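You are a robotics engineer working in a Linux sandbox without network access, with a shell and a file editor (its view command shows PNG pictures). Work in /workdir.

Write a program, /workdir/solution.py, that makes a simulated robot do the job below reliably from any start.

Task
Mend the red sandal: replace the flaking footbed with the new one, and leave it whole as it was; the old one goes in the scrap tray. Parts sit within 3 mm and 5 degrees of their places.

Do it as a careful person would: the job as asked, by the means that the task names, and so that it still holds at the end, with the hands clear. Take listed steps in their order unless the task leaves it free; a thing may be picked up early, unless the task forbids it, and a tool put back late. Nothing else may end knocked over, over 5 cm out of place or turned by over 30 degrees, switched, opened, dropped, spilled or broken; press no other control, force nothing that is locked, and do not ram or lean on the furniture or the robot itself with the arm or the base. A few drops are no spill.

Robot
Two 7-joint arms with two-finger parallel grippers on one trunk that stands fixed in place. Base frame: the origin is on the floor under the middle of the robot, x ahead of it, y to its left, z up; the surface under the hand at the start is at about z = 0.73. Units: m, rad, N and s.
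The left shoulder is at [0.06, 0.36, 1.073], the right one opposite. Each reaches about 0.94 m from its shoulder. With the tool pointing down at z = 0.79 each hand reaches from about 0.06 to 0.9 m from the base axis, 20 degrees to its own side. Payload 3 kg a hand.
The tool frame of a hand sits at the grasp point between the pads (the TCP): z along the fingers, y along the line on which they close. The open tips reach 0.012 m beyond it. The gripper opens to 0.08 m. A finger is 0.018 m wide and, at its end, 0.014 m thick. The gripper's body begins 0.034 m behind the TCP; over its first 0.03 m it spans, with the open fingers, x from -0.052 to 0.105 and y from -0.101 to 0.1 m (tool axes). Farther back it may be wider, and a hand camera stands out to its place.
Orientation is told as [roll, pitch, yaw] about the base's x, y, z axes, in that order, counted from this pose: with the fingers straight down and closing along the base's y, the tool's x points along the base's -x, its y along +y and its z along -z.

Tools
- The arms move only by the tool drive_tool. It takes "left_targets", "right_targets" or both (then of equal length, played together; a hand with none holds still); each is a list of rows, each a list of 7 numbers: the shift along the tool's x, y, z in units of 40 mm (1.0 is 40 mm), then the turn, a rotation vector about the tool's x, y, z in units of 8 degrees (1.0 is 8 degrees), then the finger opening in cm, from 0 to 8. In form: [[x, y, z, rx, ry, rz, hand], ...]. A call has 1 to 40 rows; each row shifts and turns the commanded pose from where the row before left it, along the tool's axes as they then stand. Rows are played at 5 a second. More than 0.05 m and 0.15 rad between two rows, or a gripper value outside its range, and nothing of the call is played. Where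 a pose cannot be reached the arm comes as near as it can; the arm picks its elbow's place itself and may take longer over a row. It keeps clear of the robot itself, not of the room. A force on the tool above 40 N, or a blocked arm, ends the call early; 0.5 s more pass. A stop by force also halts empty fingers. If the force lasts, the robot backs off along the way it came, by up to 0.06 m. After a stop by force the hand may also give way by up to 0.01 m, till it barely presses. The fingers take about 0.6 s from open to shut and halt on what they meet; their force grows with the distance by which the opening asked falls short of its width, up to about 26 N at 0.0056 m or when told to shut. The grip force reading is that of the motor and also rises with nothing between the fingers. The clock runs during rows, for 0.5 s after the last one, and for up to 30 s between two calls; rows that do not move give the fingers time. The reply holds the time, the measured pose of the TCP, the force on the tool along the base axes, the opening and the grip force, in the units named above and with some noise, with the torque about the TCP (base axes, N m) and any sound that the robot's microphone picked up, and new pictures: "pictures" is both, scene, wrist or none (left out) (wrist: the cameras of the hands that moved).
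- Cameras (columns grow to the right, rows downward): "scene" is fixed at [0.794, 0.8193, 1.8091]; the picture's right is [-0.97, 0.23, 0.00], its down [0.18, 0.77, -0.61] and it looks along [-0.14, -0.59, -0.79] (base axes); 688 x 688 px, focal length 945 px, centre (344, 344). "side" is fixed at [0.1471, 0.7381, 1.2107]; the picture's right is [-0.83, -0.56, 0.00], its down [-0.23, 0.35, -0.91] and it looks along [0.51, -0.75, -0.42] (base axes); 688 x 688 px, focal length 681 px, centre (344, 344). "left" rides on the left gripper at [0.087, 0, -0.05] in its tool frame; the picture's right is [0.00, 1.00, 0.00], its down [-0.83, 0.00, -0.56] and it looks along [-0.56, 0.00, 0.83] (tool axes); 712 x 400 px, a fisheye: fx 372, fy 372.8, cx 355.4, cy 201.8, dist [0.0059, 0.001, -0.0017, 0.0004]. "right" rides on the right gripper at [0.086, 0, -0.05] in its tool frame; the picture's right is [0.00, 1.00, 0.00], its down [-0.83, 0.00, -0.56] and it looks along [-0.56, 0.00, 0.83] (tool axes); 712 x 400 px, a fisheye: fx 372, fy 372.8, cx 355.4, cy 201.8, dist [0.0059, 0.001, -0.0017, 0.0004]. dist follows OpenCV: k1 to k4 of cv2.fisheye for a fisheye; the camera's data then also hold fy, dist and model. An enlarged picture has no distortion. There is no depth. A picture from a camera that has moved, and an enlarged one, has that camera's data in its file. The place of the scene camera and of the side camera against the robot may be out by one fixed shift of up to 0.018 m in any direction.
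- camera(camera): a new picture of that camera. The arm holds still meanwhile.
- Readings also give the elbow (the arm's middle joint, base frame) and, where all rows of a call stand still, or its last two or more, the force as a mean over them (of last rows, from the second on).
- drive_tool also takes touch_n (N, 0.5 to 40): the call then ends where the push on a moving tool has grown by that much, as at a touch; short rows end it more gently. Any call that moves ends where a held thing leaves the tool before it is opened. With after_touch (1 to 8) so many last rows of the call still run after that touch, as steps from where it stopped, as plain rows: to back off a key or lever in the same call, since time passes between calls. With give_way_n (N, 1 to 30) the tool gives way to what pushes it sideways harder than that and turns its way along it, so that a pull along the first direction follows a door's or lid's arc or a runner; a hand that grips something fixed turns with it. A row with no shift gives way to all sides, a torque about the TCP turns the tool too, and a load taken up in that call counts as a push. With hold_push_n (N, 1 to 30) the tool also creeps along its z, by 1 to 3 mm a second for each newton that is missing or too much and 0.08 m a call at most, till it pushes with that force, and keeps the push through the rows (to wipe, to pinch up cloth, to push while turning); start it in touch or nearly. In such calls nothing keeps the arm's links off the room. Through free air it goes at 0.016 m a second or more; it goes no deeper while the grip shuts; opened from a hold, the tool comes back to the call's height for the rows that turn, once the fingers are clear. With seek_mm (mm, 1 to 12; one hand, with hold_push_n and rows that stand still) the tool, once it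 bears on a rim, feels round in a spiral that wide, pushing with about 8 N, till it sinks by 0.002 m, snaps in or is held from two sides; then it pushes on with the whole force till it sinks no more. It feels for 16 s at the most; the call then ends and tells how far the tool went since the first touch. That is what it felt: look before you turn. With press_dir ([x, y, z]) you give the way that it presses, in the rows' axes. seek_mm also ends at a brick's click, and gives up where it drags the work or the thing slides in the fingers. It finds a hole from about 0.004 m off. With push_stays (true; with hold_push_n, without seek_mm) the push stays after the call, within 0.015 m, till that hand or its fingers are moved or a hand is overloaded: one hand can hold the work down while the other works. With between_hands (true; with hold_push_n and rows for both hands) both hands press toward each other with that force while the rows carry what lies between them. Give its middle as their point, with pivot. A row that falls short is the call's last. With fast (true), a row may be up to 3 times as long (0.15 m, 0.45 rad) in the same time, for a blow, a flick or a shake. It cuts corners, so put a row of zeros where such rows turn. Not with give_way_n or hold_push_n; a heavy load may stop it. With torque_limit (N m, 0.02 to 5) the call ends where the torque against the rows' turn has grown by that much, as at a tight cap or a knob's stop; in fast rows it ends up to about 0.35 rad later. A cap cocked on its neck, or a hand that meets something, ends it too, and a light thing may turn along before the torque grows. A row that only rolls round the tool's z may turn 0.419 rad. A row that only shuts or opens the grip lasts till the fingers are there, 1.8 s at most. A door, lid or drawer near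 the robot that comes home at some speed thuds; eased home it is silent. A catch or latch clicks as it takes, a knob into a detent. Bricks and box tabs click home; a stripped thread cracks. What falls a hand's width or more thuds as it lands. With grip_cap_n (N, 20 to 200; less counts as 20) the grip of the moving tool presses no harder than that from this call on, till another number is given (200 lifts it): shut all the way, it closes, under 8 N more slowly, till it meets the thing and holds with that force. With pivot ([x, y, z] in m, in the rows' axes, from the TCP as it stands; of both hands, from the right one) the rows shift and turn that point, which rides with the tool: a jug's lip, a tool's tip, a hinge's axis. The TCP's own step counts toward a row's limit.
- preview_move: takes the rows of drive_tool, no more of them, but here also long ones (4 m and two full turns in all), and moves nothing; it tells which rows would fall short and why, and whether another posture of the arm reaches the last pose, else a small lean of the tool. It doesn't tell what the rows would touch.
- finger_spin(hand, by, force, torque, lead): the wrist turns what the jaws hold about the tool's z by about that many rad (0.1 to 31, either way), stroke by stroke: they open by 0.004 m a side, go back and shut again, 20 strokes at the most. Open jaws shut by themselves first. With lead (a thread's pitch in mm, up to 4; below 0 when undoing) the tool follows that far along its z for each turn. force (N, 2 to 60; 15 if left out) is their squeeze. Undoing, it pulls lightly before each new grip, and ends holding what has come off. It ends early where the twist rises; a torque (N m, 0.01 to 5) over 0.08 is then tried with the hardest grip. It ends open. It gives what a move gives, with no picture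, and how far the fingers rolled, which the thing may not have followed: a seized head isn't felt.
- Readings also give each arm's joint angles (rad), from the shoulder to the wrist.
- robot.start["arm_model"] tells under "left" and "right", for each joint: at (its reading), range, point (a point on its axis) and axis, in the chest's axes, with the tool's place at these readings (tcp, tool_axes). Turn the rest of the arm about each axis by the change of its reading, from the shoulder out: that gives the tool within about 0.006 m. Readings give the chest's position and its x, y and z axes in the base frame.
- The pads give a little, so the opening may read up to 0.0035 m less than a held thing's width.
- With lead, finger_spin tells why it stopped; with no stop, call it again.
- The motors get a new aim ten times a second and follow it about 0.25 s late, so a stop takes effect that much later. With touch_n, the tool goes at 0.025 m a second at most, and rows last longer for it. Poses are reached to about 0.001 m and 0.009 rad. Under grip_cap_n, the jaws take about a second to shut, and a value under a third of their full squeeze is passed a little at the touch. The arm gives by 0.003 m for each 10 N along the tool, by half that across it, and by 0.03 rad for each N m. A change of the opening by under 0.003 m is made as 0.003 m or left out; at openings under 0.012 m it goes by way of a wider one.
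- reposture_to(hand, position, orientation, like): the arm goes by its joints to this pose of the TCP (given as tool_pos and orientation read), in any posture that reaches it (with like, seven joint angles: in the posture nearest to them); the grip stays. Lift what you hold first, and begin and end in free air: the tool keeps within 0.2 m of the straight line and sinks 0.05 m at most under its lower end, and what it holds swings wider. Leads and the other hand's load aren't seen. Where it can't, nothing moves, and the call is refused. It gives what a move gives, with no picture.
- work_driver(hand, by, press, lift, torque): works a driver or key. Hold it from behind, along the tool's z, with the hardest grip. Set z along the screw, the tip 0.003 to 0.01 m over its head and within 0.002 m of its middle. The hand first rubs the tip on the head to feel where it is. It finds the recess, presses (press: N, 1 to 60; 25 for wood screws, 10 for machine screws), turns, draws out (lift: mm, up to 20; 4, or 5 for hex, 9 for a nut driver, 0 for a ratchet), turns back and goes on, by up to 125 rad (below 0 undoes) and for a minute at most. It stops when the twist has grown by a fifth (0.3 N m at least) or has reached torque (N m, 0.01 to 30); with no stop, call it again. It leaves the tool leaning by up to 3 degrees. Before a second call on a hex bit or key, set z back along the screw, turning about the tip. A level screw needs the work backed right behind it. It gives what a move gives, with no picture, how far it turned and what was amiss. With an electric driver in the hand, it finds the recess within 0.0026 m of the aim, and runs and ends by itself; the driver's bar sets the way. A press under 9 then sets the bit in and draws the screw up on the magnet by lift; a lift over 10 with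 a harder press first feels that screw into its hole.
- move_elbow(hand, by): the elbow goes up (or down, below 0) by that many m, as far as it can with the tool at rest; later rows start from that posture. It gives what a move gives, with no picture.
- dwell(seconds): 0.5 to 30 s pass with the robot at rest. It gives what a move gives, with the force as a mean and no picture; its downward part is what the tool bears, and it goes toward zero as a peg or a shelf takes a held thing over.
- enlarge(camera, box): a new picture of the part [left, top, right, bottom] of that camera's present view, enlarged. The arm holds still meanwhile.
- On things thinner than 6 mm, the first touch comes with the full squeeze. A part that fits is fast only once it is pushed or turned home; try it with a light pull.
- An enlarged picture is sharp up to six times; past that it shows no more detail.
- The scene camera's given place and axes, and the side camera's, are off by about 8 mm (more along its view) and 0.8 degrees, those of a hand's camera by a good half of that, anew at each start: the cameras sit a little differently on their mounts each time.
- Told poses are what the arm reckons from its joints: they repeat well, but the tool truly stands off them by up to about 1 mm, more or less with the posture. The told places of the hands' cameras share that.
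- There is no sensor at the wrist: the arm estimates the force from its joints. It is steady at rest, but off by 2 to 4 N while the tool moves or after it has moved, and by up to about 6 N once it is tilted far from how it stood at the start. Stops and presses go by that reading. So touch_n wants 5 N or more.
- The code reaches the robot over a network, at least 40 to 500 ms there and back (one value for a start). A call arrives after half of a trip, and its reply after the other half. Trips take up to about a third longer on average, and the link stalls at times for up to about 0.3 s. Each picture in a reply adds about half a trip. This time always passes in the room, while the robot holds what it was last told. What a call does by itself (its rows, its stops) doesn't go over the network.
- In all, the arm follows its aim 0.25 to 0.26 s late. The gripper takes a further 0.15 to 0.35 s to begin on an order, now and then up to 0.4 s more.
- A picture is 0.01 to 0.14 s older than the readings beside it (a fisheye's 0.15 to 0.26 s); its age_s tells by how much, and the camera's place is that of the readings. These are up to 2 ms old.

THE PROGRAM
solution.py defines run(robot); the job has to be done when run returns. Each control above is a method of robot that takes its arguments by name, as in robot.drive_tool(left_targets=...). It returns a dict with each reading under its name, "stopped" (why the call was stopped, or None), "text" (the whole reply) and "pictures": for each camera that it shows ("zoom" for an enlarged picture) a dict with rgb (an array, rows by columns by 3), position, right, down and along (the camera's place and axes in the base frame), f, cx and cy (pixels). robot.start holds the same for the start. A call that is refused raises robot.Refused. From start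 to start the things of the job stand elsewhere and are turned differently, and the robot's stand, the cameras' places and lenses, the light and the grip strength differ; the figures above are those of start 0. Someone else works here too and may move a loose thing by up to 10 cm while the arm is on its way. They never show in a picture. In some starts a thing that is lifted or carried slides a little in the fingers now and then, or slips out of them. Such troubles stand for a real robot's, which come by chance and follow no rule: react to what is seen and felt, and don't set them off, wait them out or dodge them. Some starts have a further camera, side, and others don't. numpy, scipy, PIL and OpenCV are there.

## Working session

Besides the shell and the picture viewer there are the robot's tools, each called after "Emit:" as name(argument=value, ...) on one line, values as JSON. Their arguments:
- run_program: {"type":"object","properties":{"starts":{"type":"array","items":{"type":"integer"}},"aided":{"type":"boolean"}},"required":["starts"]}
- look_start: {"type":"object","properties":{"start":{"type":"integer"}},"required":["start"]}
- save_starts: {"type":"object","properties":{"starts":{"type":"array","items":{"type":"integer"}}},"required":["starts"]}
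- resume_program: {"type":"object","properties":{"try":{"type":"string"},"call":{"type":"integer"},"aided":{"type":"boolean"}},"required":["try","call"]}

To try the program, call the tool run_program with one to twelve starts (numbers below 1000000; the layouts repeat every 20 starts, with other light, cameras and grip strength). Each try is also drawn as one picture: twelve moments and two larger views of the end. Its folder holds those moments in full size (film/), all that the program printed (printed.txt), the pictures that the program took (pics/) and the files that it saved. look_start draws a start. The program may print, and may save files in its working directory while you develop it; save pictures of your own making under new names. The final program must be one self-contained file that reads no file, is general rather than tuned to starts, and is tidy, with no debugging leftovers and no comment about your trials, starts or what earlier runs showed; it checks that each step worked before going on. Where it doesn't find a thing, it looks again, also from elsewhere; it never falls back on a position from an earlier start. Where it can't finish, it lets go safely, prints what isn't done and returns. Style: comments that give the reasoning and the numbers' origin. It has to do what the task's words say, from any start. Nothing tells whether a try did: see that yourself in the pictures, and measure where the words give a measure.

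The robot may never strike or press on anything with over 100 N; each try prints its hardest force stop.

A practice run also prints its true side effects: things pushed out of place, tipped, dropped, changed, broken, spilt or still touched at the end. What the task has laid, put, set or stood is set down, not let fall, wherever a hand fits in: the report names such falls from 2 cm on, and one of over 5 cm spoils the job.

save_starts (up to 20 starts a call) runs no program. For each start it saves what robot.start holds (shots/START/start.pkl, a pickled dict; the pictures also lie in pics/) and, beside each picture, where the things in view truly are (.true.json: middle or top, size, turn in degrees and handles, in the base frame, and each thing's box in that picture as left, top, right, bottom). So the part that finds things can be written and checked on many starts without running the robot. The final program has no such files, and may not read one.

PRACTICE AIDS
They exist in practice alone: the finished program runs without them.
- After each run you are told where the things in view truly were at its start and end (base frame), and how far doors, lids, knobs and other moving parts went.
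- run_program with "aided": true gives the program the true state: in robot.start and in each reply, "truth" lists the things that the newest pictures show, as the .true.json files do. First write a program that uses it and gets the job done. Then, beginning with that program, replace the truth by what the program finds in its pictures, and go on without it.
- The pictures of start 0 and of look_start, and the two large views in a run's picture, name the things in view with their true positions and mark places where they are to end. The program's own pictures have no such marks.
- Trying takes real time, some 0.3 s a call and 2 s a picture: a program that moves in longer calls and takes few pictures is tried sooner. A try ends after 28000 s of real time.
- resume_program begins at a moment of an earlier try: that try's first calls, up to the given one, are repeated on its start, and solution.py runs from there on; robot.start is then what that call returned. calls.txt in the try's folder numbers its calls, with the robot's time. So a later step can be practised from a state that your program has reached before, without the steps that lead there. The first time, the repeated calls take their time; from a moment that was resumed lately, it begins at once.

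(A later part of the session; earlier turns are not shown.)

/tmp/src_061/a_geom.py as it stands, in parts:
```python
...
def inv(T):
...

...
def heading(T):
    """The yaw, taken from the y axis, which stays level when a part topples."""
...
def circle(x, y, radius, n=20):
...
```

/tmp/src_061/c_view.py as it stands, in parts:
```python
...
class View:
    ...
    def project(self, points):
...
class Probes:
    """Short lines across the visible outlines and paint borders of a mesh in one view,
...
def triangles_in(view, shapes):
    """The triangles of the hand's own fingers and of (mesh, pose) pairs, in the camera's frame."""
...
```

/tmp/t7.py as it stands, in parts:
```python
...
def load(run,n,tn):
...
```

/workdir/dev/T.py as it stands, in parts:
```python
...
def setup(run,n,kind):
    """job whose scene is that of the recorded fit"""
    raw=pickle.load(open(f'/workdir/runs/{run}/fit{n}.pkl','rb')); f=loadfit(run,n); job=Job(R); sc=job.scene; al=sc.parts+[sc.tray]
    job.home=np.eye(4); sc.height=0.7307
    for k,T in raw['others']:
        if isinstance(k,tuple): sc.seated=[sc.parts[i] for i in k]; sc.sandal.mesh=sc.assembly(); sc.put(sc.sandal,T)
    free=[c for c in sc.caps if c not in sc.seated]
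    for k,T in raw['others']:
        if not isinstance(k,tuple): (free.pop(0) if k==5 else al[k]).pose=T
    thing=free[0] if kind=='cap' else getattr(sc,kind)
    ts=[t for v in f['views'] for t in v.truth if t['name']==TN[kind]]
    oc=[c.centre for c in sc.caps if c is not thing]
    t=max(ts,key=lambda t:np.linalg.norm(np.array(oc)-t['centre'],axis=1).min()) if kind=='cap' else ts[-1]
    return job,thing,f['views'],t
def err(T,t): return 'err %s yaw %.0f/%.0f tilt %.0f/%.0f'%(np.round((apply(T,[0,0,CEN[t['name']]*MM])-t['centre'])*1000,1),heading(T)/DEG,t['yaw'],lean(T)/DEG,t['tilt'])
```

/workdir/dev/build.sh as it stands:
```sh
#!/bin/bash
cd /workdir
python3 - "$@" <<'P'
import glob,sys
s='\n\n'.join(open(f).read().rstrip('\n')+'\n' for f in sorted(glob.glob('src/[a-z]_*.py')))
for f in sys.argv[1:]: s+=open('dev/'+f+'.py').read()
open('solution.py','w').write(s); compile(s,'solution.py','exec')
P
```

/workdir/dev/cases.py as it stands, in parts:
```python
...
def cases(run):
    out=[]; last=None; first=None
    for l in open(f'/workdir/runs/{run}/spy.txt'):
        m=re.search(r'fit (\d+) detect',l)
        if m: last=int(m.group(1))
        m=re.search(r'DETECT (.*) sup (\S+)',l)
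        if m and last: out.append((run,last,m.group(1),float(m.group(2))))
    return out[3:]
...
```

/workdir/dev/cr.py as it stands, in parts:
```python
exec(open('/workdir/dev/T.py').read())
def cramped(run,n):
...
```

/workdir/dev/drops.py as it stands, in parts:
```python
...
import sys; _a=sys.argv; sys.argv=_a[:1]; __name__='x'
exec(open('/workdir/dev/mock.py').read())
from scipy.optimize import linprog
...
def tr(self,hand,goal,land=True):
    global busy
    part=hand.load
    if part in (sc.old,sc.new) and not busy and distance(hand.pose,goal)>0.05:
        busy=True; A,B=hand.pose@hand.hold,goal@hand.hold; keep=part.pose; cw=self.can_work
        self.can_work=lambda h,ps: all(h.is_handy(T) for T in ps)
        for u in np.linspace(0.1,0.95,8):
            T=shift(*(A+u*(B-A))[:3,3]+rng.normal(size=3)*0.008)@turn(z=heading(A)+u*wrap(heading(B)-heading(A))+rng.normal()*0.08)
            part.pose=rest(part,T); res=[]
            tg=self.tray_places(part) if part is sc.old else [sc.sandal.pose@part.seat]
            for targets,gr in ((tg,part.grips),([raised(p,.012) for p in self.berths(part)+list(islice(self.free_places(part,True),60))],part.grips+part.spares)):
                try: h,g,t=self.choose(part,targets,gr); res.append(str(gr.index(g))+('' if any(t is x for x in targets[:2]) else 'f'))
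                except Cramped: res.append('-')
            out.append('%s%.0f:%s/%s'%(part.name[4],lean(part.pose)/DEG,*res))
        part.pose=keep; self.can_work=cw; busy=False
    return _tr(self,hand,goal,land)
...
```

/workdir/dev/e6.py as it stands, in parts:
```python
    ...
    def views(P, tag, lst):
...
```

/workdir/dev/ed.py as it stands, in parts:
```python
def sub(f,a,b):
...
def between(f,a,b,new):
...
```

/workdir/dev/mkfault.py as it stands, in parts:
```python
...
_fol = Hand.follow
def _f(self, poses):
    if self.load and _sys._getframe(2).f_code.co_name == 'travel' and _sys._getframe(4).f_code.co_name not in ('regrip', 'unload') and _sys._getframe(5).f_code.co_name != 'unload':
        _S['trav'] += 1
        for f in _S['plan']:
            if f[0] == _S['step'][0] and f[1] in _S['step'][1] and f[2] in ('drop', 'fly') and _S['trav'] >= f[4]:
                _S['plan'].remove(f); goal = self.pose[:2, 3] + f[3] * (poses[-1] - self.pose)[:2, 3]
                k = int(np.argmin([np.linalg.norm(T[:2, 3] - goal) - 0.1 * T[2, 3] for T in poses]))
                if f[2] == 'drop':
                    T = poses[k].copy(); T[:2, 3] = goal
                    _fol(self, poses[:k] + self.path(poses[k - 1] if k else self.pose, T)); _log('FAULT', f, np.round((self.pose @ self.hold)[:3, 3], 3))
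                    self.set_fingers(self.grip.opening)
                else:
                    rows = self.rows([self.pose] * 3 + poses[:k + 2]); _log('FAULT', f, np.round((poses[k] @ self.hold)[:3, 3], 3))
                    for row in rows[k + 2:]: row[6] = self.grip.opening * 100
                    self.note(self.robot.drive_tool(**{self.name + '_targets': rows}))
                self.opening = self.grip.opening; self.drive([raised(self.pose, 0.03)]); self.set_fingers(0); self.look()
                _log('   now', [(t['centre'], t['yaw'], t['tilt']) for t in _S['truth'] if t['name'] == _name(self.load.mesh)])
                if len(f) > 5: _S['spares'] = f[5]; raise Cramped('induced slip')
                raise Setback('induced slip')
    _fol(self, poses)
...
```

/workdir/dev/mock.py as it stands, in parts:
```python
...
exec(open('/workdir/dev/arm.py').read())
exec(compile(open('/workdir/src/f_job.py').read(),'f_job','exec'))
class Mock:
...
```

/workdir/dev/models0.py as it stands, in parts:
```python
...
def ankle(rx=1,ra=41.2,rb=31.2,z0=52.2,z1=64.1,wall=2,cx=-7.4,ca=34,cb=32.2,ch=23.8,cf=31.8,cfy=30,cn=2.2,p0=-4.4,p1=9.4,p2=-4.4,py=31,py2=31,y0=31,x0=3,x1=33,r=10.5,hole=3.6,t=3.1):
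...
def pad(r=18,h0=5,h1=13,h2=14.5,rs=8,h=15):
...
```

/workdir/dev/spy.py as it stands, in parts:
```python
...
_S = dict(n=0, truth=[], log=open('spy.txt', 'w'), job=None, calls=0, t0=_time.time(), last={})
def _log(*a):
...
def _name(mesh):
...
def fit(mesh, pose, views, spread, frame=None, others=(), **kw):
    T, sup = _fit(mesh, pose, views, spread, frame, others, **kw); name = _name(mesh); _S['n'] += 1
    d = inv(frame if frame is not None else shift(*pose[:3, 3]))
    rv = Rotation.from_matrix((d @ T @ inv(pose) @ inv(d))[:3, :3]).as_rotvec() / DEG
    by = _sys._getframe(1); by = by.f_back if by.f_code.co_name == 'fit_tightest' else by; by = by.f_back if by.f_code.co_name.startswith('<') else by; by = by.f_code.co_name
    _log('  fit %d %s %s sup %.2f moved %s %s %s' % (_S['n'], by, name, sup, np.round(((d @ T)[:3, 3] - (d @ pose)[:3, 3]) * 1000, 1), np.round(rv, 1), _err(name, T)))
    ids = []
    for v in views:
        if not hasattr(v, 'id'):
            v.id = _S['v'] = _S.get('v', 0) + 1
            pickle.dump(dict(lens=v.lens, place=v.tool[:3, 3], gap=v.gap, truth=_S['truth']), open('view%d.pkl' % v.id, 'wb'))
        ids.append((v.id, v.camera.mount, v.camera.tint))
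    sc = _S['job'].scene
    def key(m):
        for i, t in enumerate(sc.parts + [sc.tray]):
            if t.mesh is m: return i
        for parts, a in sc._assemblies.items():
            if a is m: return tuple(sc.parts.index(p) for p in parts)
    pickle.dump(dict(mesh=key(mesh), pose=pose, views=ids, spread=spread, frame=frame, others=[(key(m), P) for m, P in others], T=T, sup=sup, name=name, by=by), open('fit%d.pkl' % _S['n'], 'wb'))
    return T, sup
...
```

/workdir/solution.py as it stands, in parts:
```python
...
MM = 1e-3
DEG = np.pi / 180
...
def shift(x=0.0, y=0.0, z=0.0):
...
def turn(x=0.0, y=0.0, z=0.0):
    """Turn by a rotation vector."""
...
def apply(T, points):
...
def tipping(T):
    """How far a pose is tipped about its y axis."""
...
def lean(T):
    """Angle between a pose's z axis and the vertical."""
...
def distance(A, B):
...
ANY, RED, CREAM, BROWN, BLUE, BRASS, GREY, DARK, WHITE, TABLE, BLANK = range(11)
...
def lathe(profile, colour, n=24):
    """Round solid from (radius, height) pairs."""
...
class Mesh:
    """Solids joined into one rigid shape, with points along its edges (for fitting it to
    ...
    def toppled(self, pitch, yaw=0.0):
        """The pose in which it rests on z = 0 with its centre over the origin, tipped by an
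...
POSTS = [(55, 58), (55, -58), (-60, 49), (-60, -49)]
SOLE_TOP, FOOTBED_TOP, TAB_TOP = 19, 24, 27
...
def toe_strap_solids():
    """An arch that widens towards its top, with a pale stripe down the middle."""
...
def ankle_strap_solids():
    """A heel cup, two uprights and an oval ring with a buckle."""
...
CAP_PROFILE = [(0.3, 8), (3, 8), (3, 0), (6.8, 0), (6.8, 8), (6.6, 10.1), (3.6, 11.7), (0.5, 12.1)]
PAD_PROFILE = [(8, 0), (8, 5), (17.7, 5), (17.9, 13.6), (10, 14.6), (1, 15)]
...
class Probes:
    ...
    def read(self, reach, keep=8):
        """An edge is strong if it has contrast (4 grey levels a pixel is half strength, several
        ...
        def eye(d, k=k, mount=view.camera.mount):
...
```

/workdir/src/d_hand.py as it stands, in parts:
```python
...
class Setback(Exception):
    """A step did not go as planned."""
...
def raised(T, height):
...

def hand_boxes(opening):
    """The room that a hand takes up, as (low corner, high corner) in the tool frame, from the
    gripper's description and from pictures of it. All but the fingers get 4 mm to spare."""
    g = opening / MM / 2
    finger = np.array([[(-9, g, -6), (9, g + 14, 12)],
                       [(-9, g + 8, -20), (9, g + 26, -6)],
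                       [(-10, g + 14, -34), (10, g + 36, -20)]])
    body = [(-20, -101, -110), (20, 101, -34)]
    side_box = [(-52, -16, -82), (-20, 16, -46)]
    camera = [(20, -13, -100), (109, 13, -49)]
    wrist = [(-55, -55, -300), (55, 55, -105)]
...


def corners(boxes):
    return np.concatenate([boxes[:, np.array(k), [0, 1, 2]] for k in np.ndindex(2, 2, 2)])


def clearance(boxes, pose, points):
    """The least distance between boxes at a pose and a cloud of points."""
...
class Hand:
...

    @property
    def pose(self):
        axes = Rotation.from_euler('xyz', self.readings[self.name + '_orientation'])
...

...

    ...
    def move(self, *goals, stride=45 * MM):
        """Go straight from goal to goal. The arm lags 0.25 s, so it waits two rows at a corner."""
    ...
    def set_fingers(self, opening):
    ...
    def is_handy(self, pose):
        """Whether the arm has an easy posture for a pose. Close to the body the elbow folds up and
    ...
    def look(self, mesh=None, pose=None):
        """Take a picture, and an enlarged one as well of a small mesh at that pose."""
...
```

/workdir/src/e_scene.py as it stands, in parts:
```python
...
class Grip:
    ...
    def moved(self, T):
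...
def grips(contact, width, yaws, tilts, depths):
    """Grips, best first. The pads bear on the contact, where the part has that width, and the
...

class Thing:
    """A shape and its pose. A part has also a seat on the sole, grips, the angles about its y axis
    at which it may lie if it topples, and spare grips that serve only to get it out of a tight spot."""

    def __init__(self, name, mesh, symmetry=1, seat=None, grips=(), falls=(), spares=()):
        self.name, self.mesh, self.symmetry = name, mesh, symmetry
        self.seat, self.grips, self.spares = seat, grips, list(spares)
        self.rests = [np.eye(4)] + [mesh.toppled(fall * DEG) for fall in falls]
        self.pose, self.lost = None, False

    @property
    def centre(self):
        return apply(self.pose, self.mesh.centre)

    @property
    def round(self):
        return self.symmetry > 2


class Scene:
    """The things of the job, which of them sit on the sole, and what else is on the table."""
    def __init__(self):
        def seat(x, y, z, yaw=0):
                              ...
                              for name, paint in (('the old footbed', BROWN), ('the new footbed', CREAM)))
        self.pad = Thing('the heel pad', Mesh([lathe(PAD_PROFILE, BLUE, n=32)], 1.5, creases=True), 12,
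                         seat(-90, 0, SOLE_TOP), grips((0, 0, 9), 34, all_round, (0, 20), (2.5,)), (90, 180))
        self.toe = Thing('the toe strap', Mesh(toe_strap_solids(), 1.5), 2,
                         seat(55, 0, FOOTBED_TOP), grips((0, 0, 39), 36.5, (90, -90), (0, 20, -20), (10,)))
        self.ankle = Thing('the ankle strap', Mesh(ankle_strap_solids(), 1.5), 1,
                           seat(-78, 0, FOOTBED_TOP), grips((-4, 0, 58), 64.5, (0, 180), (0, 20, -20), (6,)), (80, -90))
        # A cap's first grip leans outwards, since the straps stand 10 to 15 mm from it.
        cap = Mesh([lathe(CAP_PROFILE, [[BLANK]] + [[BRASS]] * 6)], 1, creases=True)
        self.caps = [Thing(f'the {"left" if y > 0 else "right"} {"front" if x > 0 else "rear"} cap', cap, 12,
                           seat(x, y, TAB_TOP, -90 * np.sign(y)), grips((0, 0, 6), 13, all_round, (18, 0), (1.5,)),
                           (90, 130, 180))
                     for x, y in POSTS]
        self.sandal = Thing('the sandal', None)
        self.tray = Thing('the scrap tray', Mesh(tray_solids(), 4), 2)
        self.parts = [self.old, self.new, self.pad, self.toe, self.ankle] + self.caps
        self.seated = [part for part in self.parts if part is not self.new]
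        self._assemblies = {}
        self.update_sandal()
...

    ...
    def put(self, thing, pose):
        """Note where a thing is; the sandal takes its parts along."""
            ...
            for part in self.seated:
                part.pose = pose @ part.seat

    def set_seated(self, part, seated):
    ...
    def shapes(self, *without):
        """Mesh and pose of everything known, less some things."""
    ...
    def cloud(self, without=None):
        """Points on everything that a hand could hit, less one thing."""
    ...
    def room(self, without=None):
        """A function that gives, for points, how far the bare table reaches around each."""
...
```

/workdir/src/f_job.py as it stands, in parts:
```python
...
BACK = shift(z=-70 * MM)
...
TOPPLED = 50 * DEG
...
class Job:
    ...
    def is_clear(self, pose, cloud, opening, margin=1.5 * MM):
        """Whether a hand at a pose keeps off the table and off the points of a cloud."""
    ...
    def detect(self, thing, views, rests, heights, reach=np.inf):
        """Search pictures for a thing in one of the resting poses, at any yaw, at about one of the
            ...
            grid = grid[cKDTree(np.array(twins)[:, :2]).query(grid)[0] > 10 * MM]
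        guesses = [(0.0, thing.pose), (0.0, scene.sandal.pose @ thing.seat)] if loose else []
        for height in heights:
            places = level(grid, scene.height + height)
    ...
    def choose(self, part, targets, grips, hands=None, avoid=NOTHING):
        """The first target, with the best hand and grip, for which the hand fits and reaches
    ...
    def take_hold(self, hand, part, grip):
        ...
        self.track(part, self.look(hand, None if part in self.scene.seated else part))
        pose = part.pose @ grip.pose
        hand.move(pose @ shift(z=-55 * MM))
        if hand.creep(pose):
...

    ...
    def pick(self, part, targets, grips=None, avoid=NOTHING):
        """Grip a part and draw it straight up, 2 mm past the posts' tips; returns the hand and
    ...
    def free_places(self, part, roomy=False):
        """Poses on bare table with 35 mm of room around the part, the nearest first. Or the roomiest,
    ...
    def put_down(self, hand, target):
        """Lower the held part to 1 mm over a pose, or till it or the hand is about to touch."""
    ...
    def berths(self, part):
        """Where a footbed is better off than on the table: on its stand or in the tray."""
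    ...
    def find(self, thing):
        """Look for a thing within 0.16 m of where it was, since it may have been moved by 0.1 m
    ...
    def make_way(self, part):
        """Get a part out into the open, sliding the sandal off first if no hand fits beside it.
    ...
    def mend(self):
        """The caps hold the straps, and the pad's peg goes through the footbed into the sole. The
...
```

View /tmp/m.png

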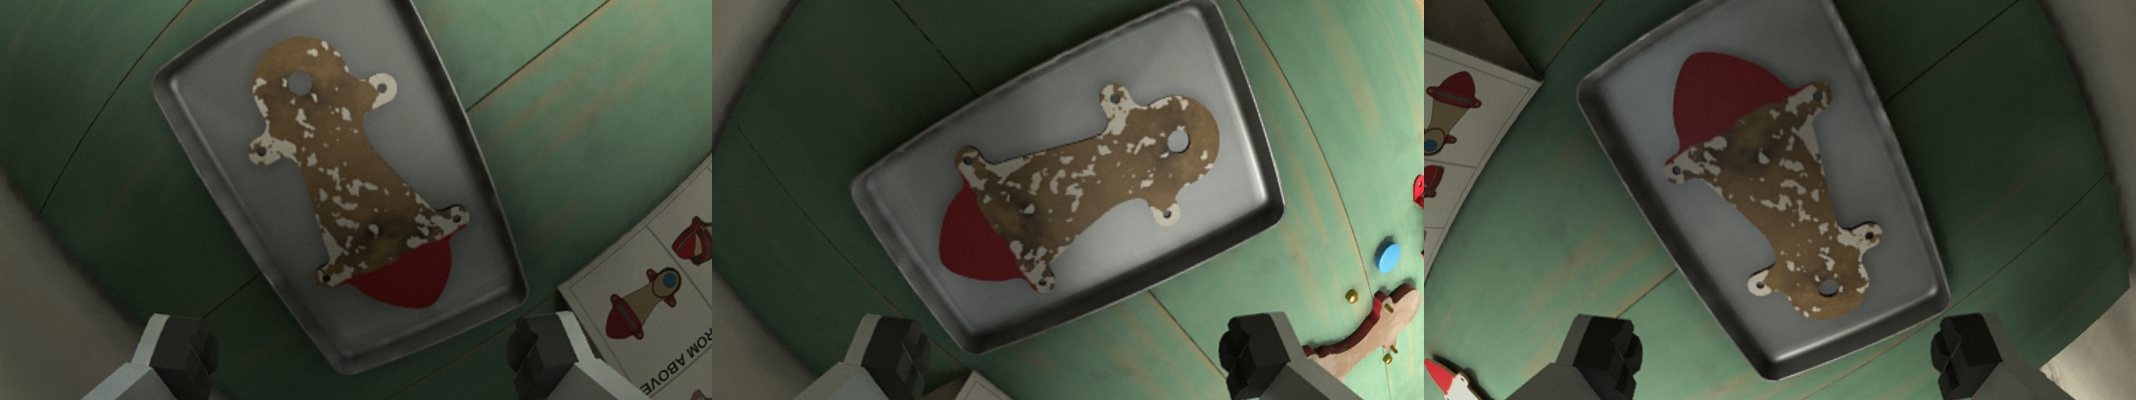

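```bash
cd /workdir && cat > /tmp/e.py <<'EOF'
exec(open('dev/ed.py').read())
E,F='e_scene.py','f_job.py'
sub(F,'''        guesses = [(0.0, thing.pose), (0.0, scene.sandal.pose @ thing.seat)] if loose else []
''','''        known = [thing.pose, scene.sandal.pose @ thing.seat] if loose else []
        guesses = [(0.0, T) for T in known if distance(T, thing.pose) < reach]
''')
between(E,'class Thing:','    @property\n    def centre','''class Thing:
    """A shape and its pose. A part has also a seat on the sole and grips, and for after a fall: the
    angles about its y axis at which it may lie, hinges (contact, width and depth of a grip that
    closes along that axis and can turn it back), and spare grips to get it out of a tight spot."""

    def __init__(self, name, mesh, symmetry=1, seat=None, grips=(), falls=(), hinges=(), spares=()):
        self.name, self.mesh, self.symmetry = name, mesh, symmetry
        self.seat, self.grips, self.hinges, self.spares = seat, grips, hinges, list(spares)
        self.rests = [np.eye(4)] + [mesh.toppled(fall * DEG) for fall in falls]
        self.pose, self.lost = None, False

    def hinge_grips(self, fall, tilts):
        """Grips on the hinges, tilted from the vertical of the part as it lies, that keep the
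        gripper's body and camera off the part itself."""
        ways = [grip.moved(shift(*np.array(contact) * MM) @ turn(y=-fall)) for contact, width, depth in self.hinges
                for grip in grips((0, 0, 0), width, (0, 180), tilts, (depth,))]
        return [grip for grip in ways if clearance(BULK, grip.pose, self.mesh.cloud) > 0]

''')
between(E,'        self.pad = Thing(','        self.sandal = Thing(','''        self.pad = Thing('the heel pad', Mesh([lathe(PAD_PROFILE, BLUE, n=32)], 1.5, creases=True), 12,
                         seat(-90, 0, SOLE_TOP), grips((0, 0, 9), 34, all_round, (0, 20), (2.5,)),
                         (90, 180), [((0, 0, 7.5), 34, 0.5)])
        # A toppled strap can be taken between the tip of a tab and the inside of the wall over it.
        self.toe = Thing('the toe strap', Mesh(toe_strap_solids(), 1.5), 2,
                         seat(55, 0, FOOTBED_TOP), grips((0, 0, 39), 36.5, (90, -90), (0, 20, -20), (10,)),
                         (55, 84, 180), [((0, y, 1.5), 26.5, 4) for y in (55, -55)])
        self.ankle = Thing('the ankle strap', Mesh(ankle_strap_solids(), 1.5), 1,
                           seat(-78, 0, FOOTBED_TOP), grips((-4, 0, 58), 64.5, (0, 180), (0, 20, -20), (6,)),
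                           (80, -90), [((0, 0, 32), 64.5, 0.5)] + [((18, y, 1.5), 29.5, 4) for y in (45, -45)])
        # A cap's first grip leans outwards, since the straps stand 10 to 15 mm from it.
        cap = Mesh([lathe(CAP_PROFILE, [[BLANK]] + [[BRASS]] * 6)], 1, creases=True)
        self.caps = [Thing(f'the {"left" if y > 0 else "right"} {"front" if x > 0 else "rear"} cap', cap, 12,
                           seat(x, y, TAB_TOP, -90 * np.sign(y)), grips((0, 0, 6), 13, all_round, (18, 0), (1.5,)),
                           (90, 130, 180), [((0, 0, 6), 13, 0.5)])
                     for x, y in POSTS]
''')
between('d_hand.py','def hand_boxes(','def corners(','''# The room that a hand takes up, as (low corner, high corner) in the tool frame, from the gripper's
# description and from pictures of it: body, side box, camera and wrist, each with 4 mm to spare.
BULK = (np.array([[(-20, -101, -110), (20, 101, -34)], [(-52, -16, -82), (-20, 16, -46)],
                  [(20, -13, -100), (109, 13, -49)], [(-55, -55, -300), (55, 55, -105)]]) + [[-4], [4]]) * MM


def hand_boxes(opening):
    """The hand's bulk and its fingers, which flare from the pads to the body."""
    g = opening / MM / 2
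    finger = np.array([[(-9, g, -6), (9, g + 14, 12)],
                       [(-9, g + 8, -20), (9, g + 26, -6)],
                       [(-10, g + 14, -34), (10, g + 36, -20)]]) * MM
    return np.concatenate([finger, np.sort(finger * [1, -1, 1], axis=1), BULK])


''')
between(F,'        pose = part.pose\n        fall = tipping','        part.pose = pose\n        return False','''        pose, plans = part.pose, [(0, (0, 20, -20, -40), 12 * MM)]
        fall = tipping(pose) if part.hinges and lean(pose) > 30 * DEG else 0.0
        if abs(fall) > 150 * DEG:
            plans.insert(0, (87, (25,), 19 * MM))
        elif abs(fall) > 15 * DEG:
            swing = min(abs(fall) / DEG - 15, 70)
            plans.insert(0, (swing, (swing - 45, 25 - swing), 12 * MM))
        spins = np.arange(0, 360, 30) * DEG if part.round and abs(pose[2, 2]) > 0.9 else [0.0]
        for swing, tilts, lift in plans:
            ways = part.hinge_grips(fall, tilts) if fall or part.round else part.grips + part.spares
            tipped = part.mesh.toppled(fall - np.sign(fall) * swing * DEG)
            for spin in spins if ways else ():
                part.pose = pose @ turn(z=spin)
                with suppress(Cramped):
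                    places = self.berths(part) + list(islice(self.free_places(part, True), 60))
                    hand, target = self.pick(part, [raised(place, lift) @ tipped for place in places], ways)
                    self.put_down(hand, raised(target, -lift))
                    self.find(part)
                    return True
''')
EOF
python3 /tmp/e.py && dev/build.sh && awk 'length>120' solution.py; cat > /tmp/t.py <<'EOF'
exec(open('/workdir/dev/lib.py').read())
sc=Scene(); print(sc.ankle.mesh.centre, sc.pad.mesh.centre, sc.caps[0].mesh.centre)
for p,falls in ((sc.toe,(35,50,66,84,100,180)),(sc.ankle,(50,80,-50,-90,180)),(sc.pad,(90,180)),(sc.caps[0],(90,130))):
    for f in falls:
        sw=min(abs(f)-15,70); tilts=(25,) if abs(f)>150 else (sw-45,25-sw); sw=87 if abs(f)>150 else sw; row=[]
        for i,(c,w,d) in enumerate(p.hinges[:2]):
            for g0 in grips((0,0,0),w,(0,180),tilts,(d,)):
                g=g0.moved(shift(*np.array(c)*MM)@turn(y=-f*DEG)); A=p.mesh.toppled(f*DEG)@g.pose; B=p.mesh.toppled((f-np.sign(f)*sw)*DEG)@g.pose
                low=[apply(T,corners(hand_boxes(g.opening)))[:,2].min()*1e3 for T in (A,B)]
                spare=np.array([[4],[-4]])*MM
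                if low[1]>-25: row.append('h%d self %.1f low %.0f/%.0f lean %.0f/%.0f'%(i,clearance(BULK+spare,g.pose,p.mesh.cloud)*1e3-4,*low,180-lean(A)/DEG,180-lean(B)/DEG))
        print(p.name[4:9],f,' | '.join(row[:4 if p is sc.ankle else 2]))
EOF
python3 /tmp/t.py
```

```text
[0.00035 0.      0.0325 ] [0.     0.     0.0075] [0.      0.      0.00605]
toe s 35 h0 self -3.9 low 2/1 lean 25/5 | h0 self 3.4 low 2/-4 lean 25/45
toe s 50 h0 self -4.0 low 7/-2 lean 10/25 | h0 self 3.4 low 7/-4 lean 10/45
toe s 66 h0 self 3.4 low 9/-4 lean 6/45 | h0 self -4.0 low 7/-2 lean 26/25
toe s 84 h0 self 3.4 low 8/-4 lean 24/45 | h0 self -4.0 low 6/-2 lean 44/25
toe s 100 h0 self 13.1 low 18/-0 lean 25/45 | h0 self 0.1 low 16/1 lean 45/25
toe s 180 h0 self 30.5 low 32/-5 lean 25/62 | h1 self 30.5 low 32/-5 lean 25/62
ankle 50 h0 self -4.0 low 44/35 lean 10/25 | h0 self -4.0 low 44/33 lean 10/45 | h0 self -4.0 low 44/35 lean 10/25 | h0 self -4.0 low 44/33 lean 10/45
ankle 80 h0 self -4.0 low 35/33 lean 20/45 | h0 self -4.0 low 32/35 lean 40/25 | h1 self -4.0 low 8/-4 lean 20/45 | h1 self -4.0 low 6/-2 lean 40/25
ankle -50 h0 self -4.0 low 50/35 lean 10/45 | h0 self -4.0 low 50/37 lean 10/25 | h0 self -4.0 low 50/35 lean 10/45 | h0 self -4.0 low 50/37 lean 10/25
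ankle -90 h0 self -4.0 low 37/38 lean 25/45 | h0 self -4.0 low 35/40 lean 45/25 | h1 self 11.5 low 52/13 lean 25/45 | h1 self -4.0 low 50/14 lean 45/25
ankle 180 h0 self -3.2 low 29/19 lean 25/62 | h1 self 24.1 low 56/1 lean 25/62
heel  90 h0 self 22.7 low 14/3 lean 25/45 | h0 self 24.5 low 11/6 lean 45/25
heel  180 h0 self 31.3 low 3/-6 lean 25/62
left  90 h0 self 34.5 low 3/1 lean 25/45 | h0 self 34.4 low 0/4 lean 45/25
left  130 h0 self 33.4 low 3/2 lean 25/45 | h0 self 34.6 low 1/5 lean 45/25
```

```bash
cd /workdir && sed -i 's/\[((0, 0, 32), 64.5, 0.5)\]/[((-4, 0, 58), 64.5, 2)]/' src/e_scene.py && python3 /tmp/t.py | grep ankle; cat > /tmp/t2.py <<'EOF'
exec(open('/workdir/dev/T.py').read())
for k in map(int,sys.argv[1].split(',')):
    run=f'063_start{k}'; log=open(f'/workdir/runs/{run}/spy.txt').read(); log=log[log.rindex('FAULT'):]
    n=int(re.search(r'fit (\d+) detect',log).group(1)); job,thing,views,t=setup(run,n,'toe'); thing.pose=pickle.load(open(f'/workdir/runs/{run}/fit{n}.pkl','rb'))['pose']
    t0=time.time(); T,s=job.detect(thing,views,thing.rests,(1*MM,22*MM),0.16); print(k,len(views),'sup %.2f'%s,err(T,t),'tip %.0f'%(tipping(T)/DEG),'%.0fs'%(time.time()-t0))
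    ims=[]
    for v in views[:3]:
        im=v.rgb.astype(np.uint8).copy(); p=Probes(v,thing.mesh,inv(v.pose)@T,triangles_in(v,job.scene.shapes(thing))); c=v.project(apply(T,thing.mesh.centre)).astype(int)
        im=cv2.resize(im,None,fx=2,fy=2)
        for u in p.uv: cv2.circle(im,(int(u[0]*2+.5),int(u[1]*2+.5)),0,(0,255,255),-1)
        im=np.pad(im,((220,220),(220,220),(0,0))); ims.append(im[2*c[1]:2*c[1]+440,2*c[0]:2*c[0]+440])
    Image.fromarray(np.hstack(ims)).save(f'/tmp/toe{k}.png')
EOF
python3 /tmp/t2.py 3,5,10; python3 dev/mont.py 1 1320 /tmp/toe3.png /tmp/toe5.png /tmp/toe10.png
```

```text
ankle 50 h0 self 12.6 low 62/60 lean 10/25 | h0 self 5.6 low 62/58 lean 10/45 | h0 self 12.6 low 62/60 lean 10/25 | h0 self 5.6 low 62/58 lean 10/45
ankle 80 h0 self 5.6 low 42/58 lean 20/45 | h0 self 12.6 low 39/60 lean 40/25 | h1 self -4.0 low 8/-4 lean 20/45 | h1 self -4.0 low 6/-2 lean 40/25
ankle -50 h0 self -3.0 low 62/58 lean 10/45 | h0 self 10.9 low 62/60 lean 10/25 | h0 self -3.0 low 62/58 lean 10/45 | h0 self 10.9 low 62/60 lean 10/25
ankle -90 h0 self -4.0 low 32/60 lean 25/45 | h0 self 7.0 low 30/62 lean 45/25 | h1 self 11.5 low 52/13 lean 25/45 | h1 self -4.0 low 50/14 lean 45/25
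ankle 180 h0 self -4.0 low 1/21 lean 25/62 | h1 self 24.1 low 56/1 lean 25/62
3 3 sup 0.61 err [0.3 0.2 0.1] yaw 171/-10 tilt 83/83 tip 83 19s
5 3 sup 0.41 err [-0.3  0.5 -2.4] yaw 40/-141 tilt 172/172 tip 179 20s
10 3 sup 0.64 err [ 0.2  0.3 -0.2] yaw -174/-15 tilt 66/66 tip 66 21s
```

View /tmp/m.png

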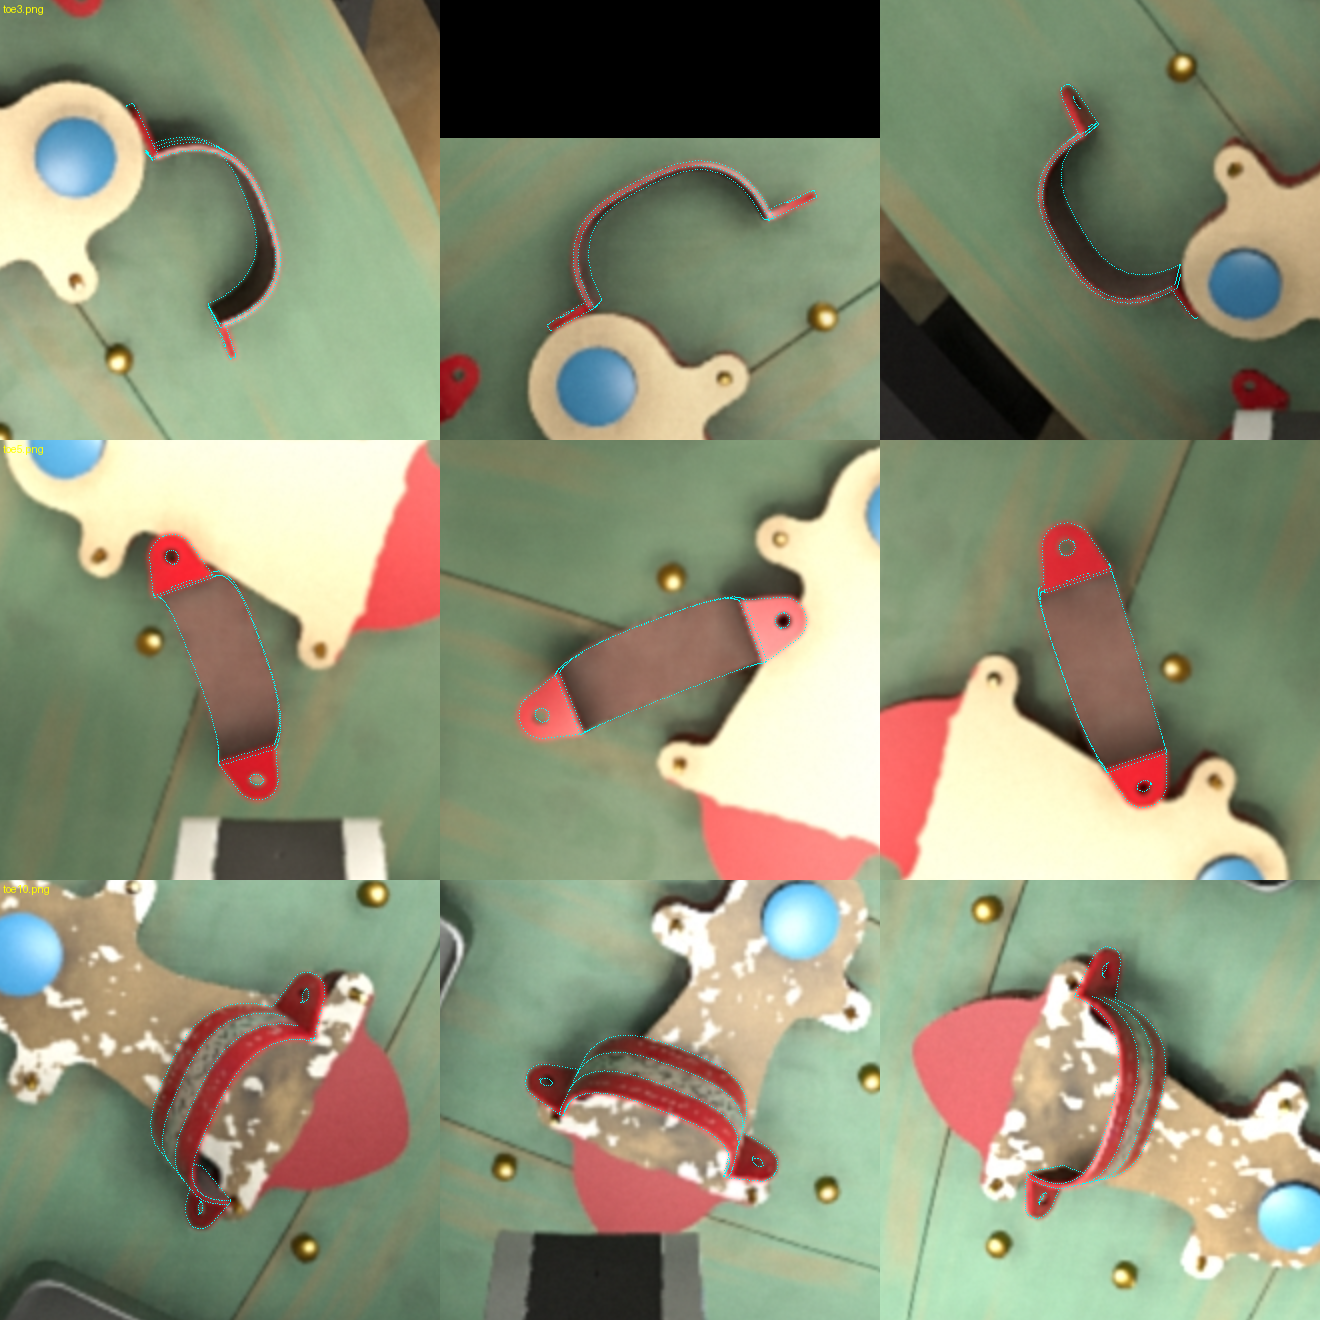

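```bash
cd /workdir && cat > dev/right.py <<'EOF'
# can a toppled strap be stood up from places along its way?
import sys; _a=sys.argv; sys.argv=_a[:1]; __name__='x'
exec(open('/workdir/dev/mock.py').read())
K=int(_a[1]); r=Mock(K); job=Job(r); sc=job.scene; rng=np.random.default_rng(K); out=[]
_tr=Job.travel; busy=False
def trial(self,part,A,B,fall):
    for _ in range(200):
        T=shift(*(A+rng.random()*(B-A))[:2,3]+rng.normal(size=2)*0.03,sc.height)@turn(z=rng.normal()*0.5)@part.mesh.toppled(fall*DEG)
        if sc.room(part)(apply(T,part.mesh.cloud)).min()>2*MM: break
    part.pose=T; log=[]; home=sc.sandal.pose
    self.can_work=lambda h,ps: all(h.is_handy(T) for T in ps)
    self.pick=lambda p,t,g: self.choose(p,t,g)[::2]
    def put_down(h,T):
        f=tipping(T)/DEG; log.append('%s%.0f'%(h.name[0],f)); g=0 if abs(f)<30 else np.sign(f)*84 if abs(f)<135 else 180
        part.pose=shift(*apply(T,part.mesh.centre)[:2],sc.height)@turn(z=heading(T))@part.mesh.toppled(g*DEG)
    def slide(s,goal): log.append('S'); sc.put(s,goal)
    self.put_down,self.slide,self.find=put_down,slide,lambda p:None
    t=time.time()
    for c in range(6):
        if lean(part.pose)>TOPPLED: self.make_way(part)
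    out.append('%s%d:%s%s(%.0fs)'%(part.name[4],fall,','.join(log),'' if lean(part.pose)<TOPPLED else ' FAIL',time.time()-t))
    for k in ('can_work','pick','put_down','slide','find'): delattr(self,k)
    sc.put(sc.sandal,home)
def tr(self,hand,goal,land=True):
    global busy
    part=hand.load
    if part in (sc.toe,sc.ankle) and not busy and distance(hand.pose,goal)>0.05:
        busy=True; A,B=hand.pose@hand.hold,goal@hand.hold; keep=part.pose
        for fall in (84,-84,180) if part is sc.toe else (80,-90): trial(self,part,A,B,fall)
        part.pose=keep; busy=False
    return _tr(self,hand,goal,land)
Job.travel=tr
job.mend(); print(K,*out)
EOF
for k in 0 1 3 5 7 10; do echo $k; done | OMP_NUM_THREADS=1 timeout 560 xargs -P 2 -I{} sh -c 'python3 dev/right.py {} 2>&1 | tail -1'
```

```text
1 a80:r15(0s) a-90:r-20(1s) t84:l15(1s) t-84:l-15(0s) t180:l93,l15(1s) t84:l15(1s) t-84:l-15(0s) t180:r93,l15(1s) a80:r15(1s) a-90:r-20(1s)
0 a80:r15(1s) a-90:r-20(1s) t84:r15(1s) t-84:r-15(0s) t180:r93,r15(1s) t84:r15(1s) t-84:l-84,r-15(2s) t180:r93,r15(1s) a80:l15(0s) a-90:l-20(0s)
5 a80:r15(1s) a-90:l-20(0s) t84:l15(1s) t-84:l-15(0s) t180:l93,l15(1s) t84:l15(1s) t-84:l-15(0s) t180:l93,l15(1s) a80:r15(0s) a-90:r-20(1s)
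3 a80:r15(1s) a-90:r-20(0s) t84:l15(1s) t-84:l-15(0s) t180:l93,l15(2s) t84:l15(1s) t-84:l-15(0s) t180:l93,l15(1s) a80:r15(0s) a-90:r-20(0s)
10 a80:l15(0s) a-90:l-20(0s) t84:r15(0s) t-84:l-84,r-15(1s) t180:r93,r15(2s) t84:r15(0s) t-84:l-84,r-15(1s) t180:r93,r15(1s) a80:r15(0s) a-90:l-20(0s)
7 a80:r15(0s) a-90:r-20(0s) t84:l84,r15(1s) t-84:r-15(0s) t180:r93,r15(1s) t84:l84,r15(1s) t-84:r-15(0s) t180:r93,r15(1s) a80:r15(1s) a-90:r-20(1s)
```

```bash
cd /workdir && python3 - <<'EOF'
s=open('dev/mkfault.py').read()
s=s.replace("f[2] in ('drop', 'fly') and","f[2] in ('drop', 'fly', 'tip') and")
s=s.replace("""                if f[2] == 'drop':
""","""                if f[2] == 'tip':
                    job, part = _S['job'], self.load; P = poses[k] @ self.hold
                    H = shift(*P[:2, 3], job.scene.height + 0.002) @ turn(z=heading(P)) @ part.mesh.toppled(f[5] * DEG) @ inv(self.hold)
                    while not job.is_clear(H, job.scene.cloud(part), self.grip.opening): H = raised(H, 0.002)
                    _fol(self, poses[:k + 1]); up = raised(self.pose, 0.08); self.move(up, raised(H, up[2, 3] - H[2, 3]), H); _log('FAULT', f, np.round((self.pose @ self.hold)[:3, 3], 3))
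                    self.set_fingers(self.grip.opening); self.move(self.pose @ BACK); part.pose = H @ self.hold; self.load = None; self.look()
                    _log('   now', [(t['centre'], t['yaw'], t['tilt']) for t in _S['truth'] if t['name'] == _name(part.mesh)])
                    raise Setback('induced slip')
                if f[2] == 'drop':
""")
open('dev/mkfault.py','w').write(s)
EOF
cat > /tmp/plan6 <<'EOF'
{3:[('set_aside','ankle','tip',1.0,1,60),('set_aside','toe','tip',1.0,1,48),('put_on','toe','fly',0.5,1)],
5:[('set_aside','ankle','tip',1.0,1,-62),('set_aside','toe','tip',1.0,1,-48),('put_on','toe','fly',0.65,1)],
10:[('set_aside','toe','fly',0.4,1),('scrap','old','drop',0.45,1),('put_on','ankle','tip',0.1,1,-62)],
2:[('put_on','new','drop',0.2,1),('put_on','toe','fly',0.8,1),('put_on','ankle','tip',0.1,1,60)],
7:[('put_on','new','drop',0.6,1),('put_on','toe','tip',0.1,1,48),('put_on','ankle','fly',0.4,1)],
1:[('scrap','old','fly',0.45,1,range(6,30)),('put_on','new','drop',0.6,1,range(6,30)),('put_on','toe','fly',0.3,1)],
}
EOF
python3 dev/mkfault.py /tmp/plan6 && dev/build.sh spy fault
```

```text
(no output)
```

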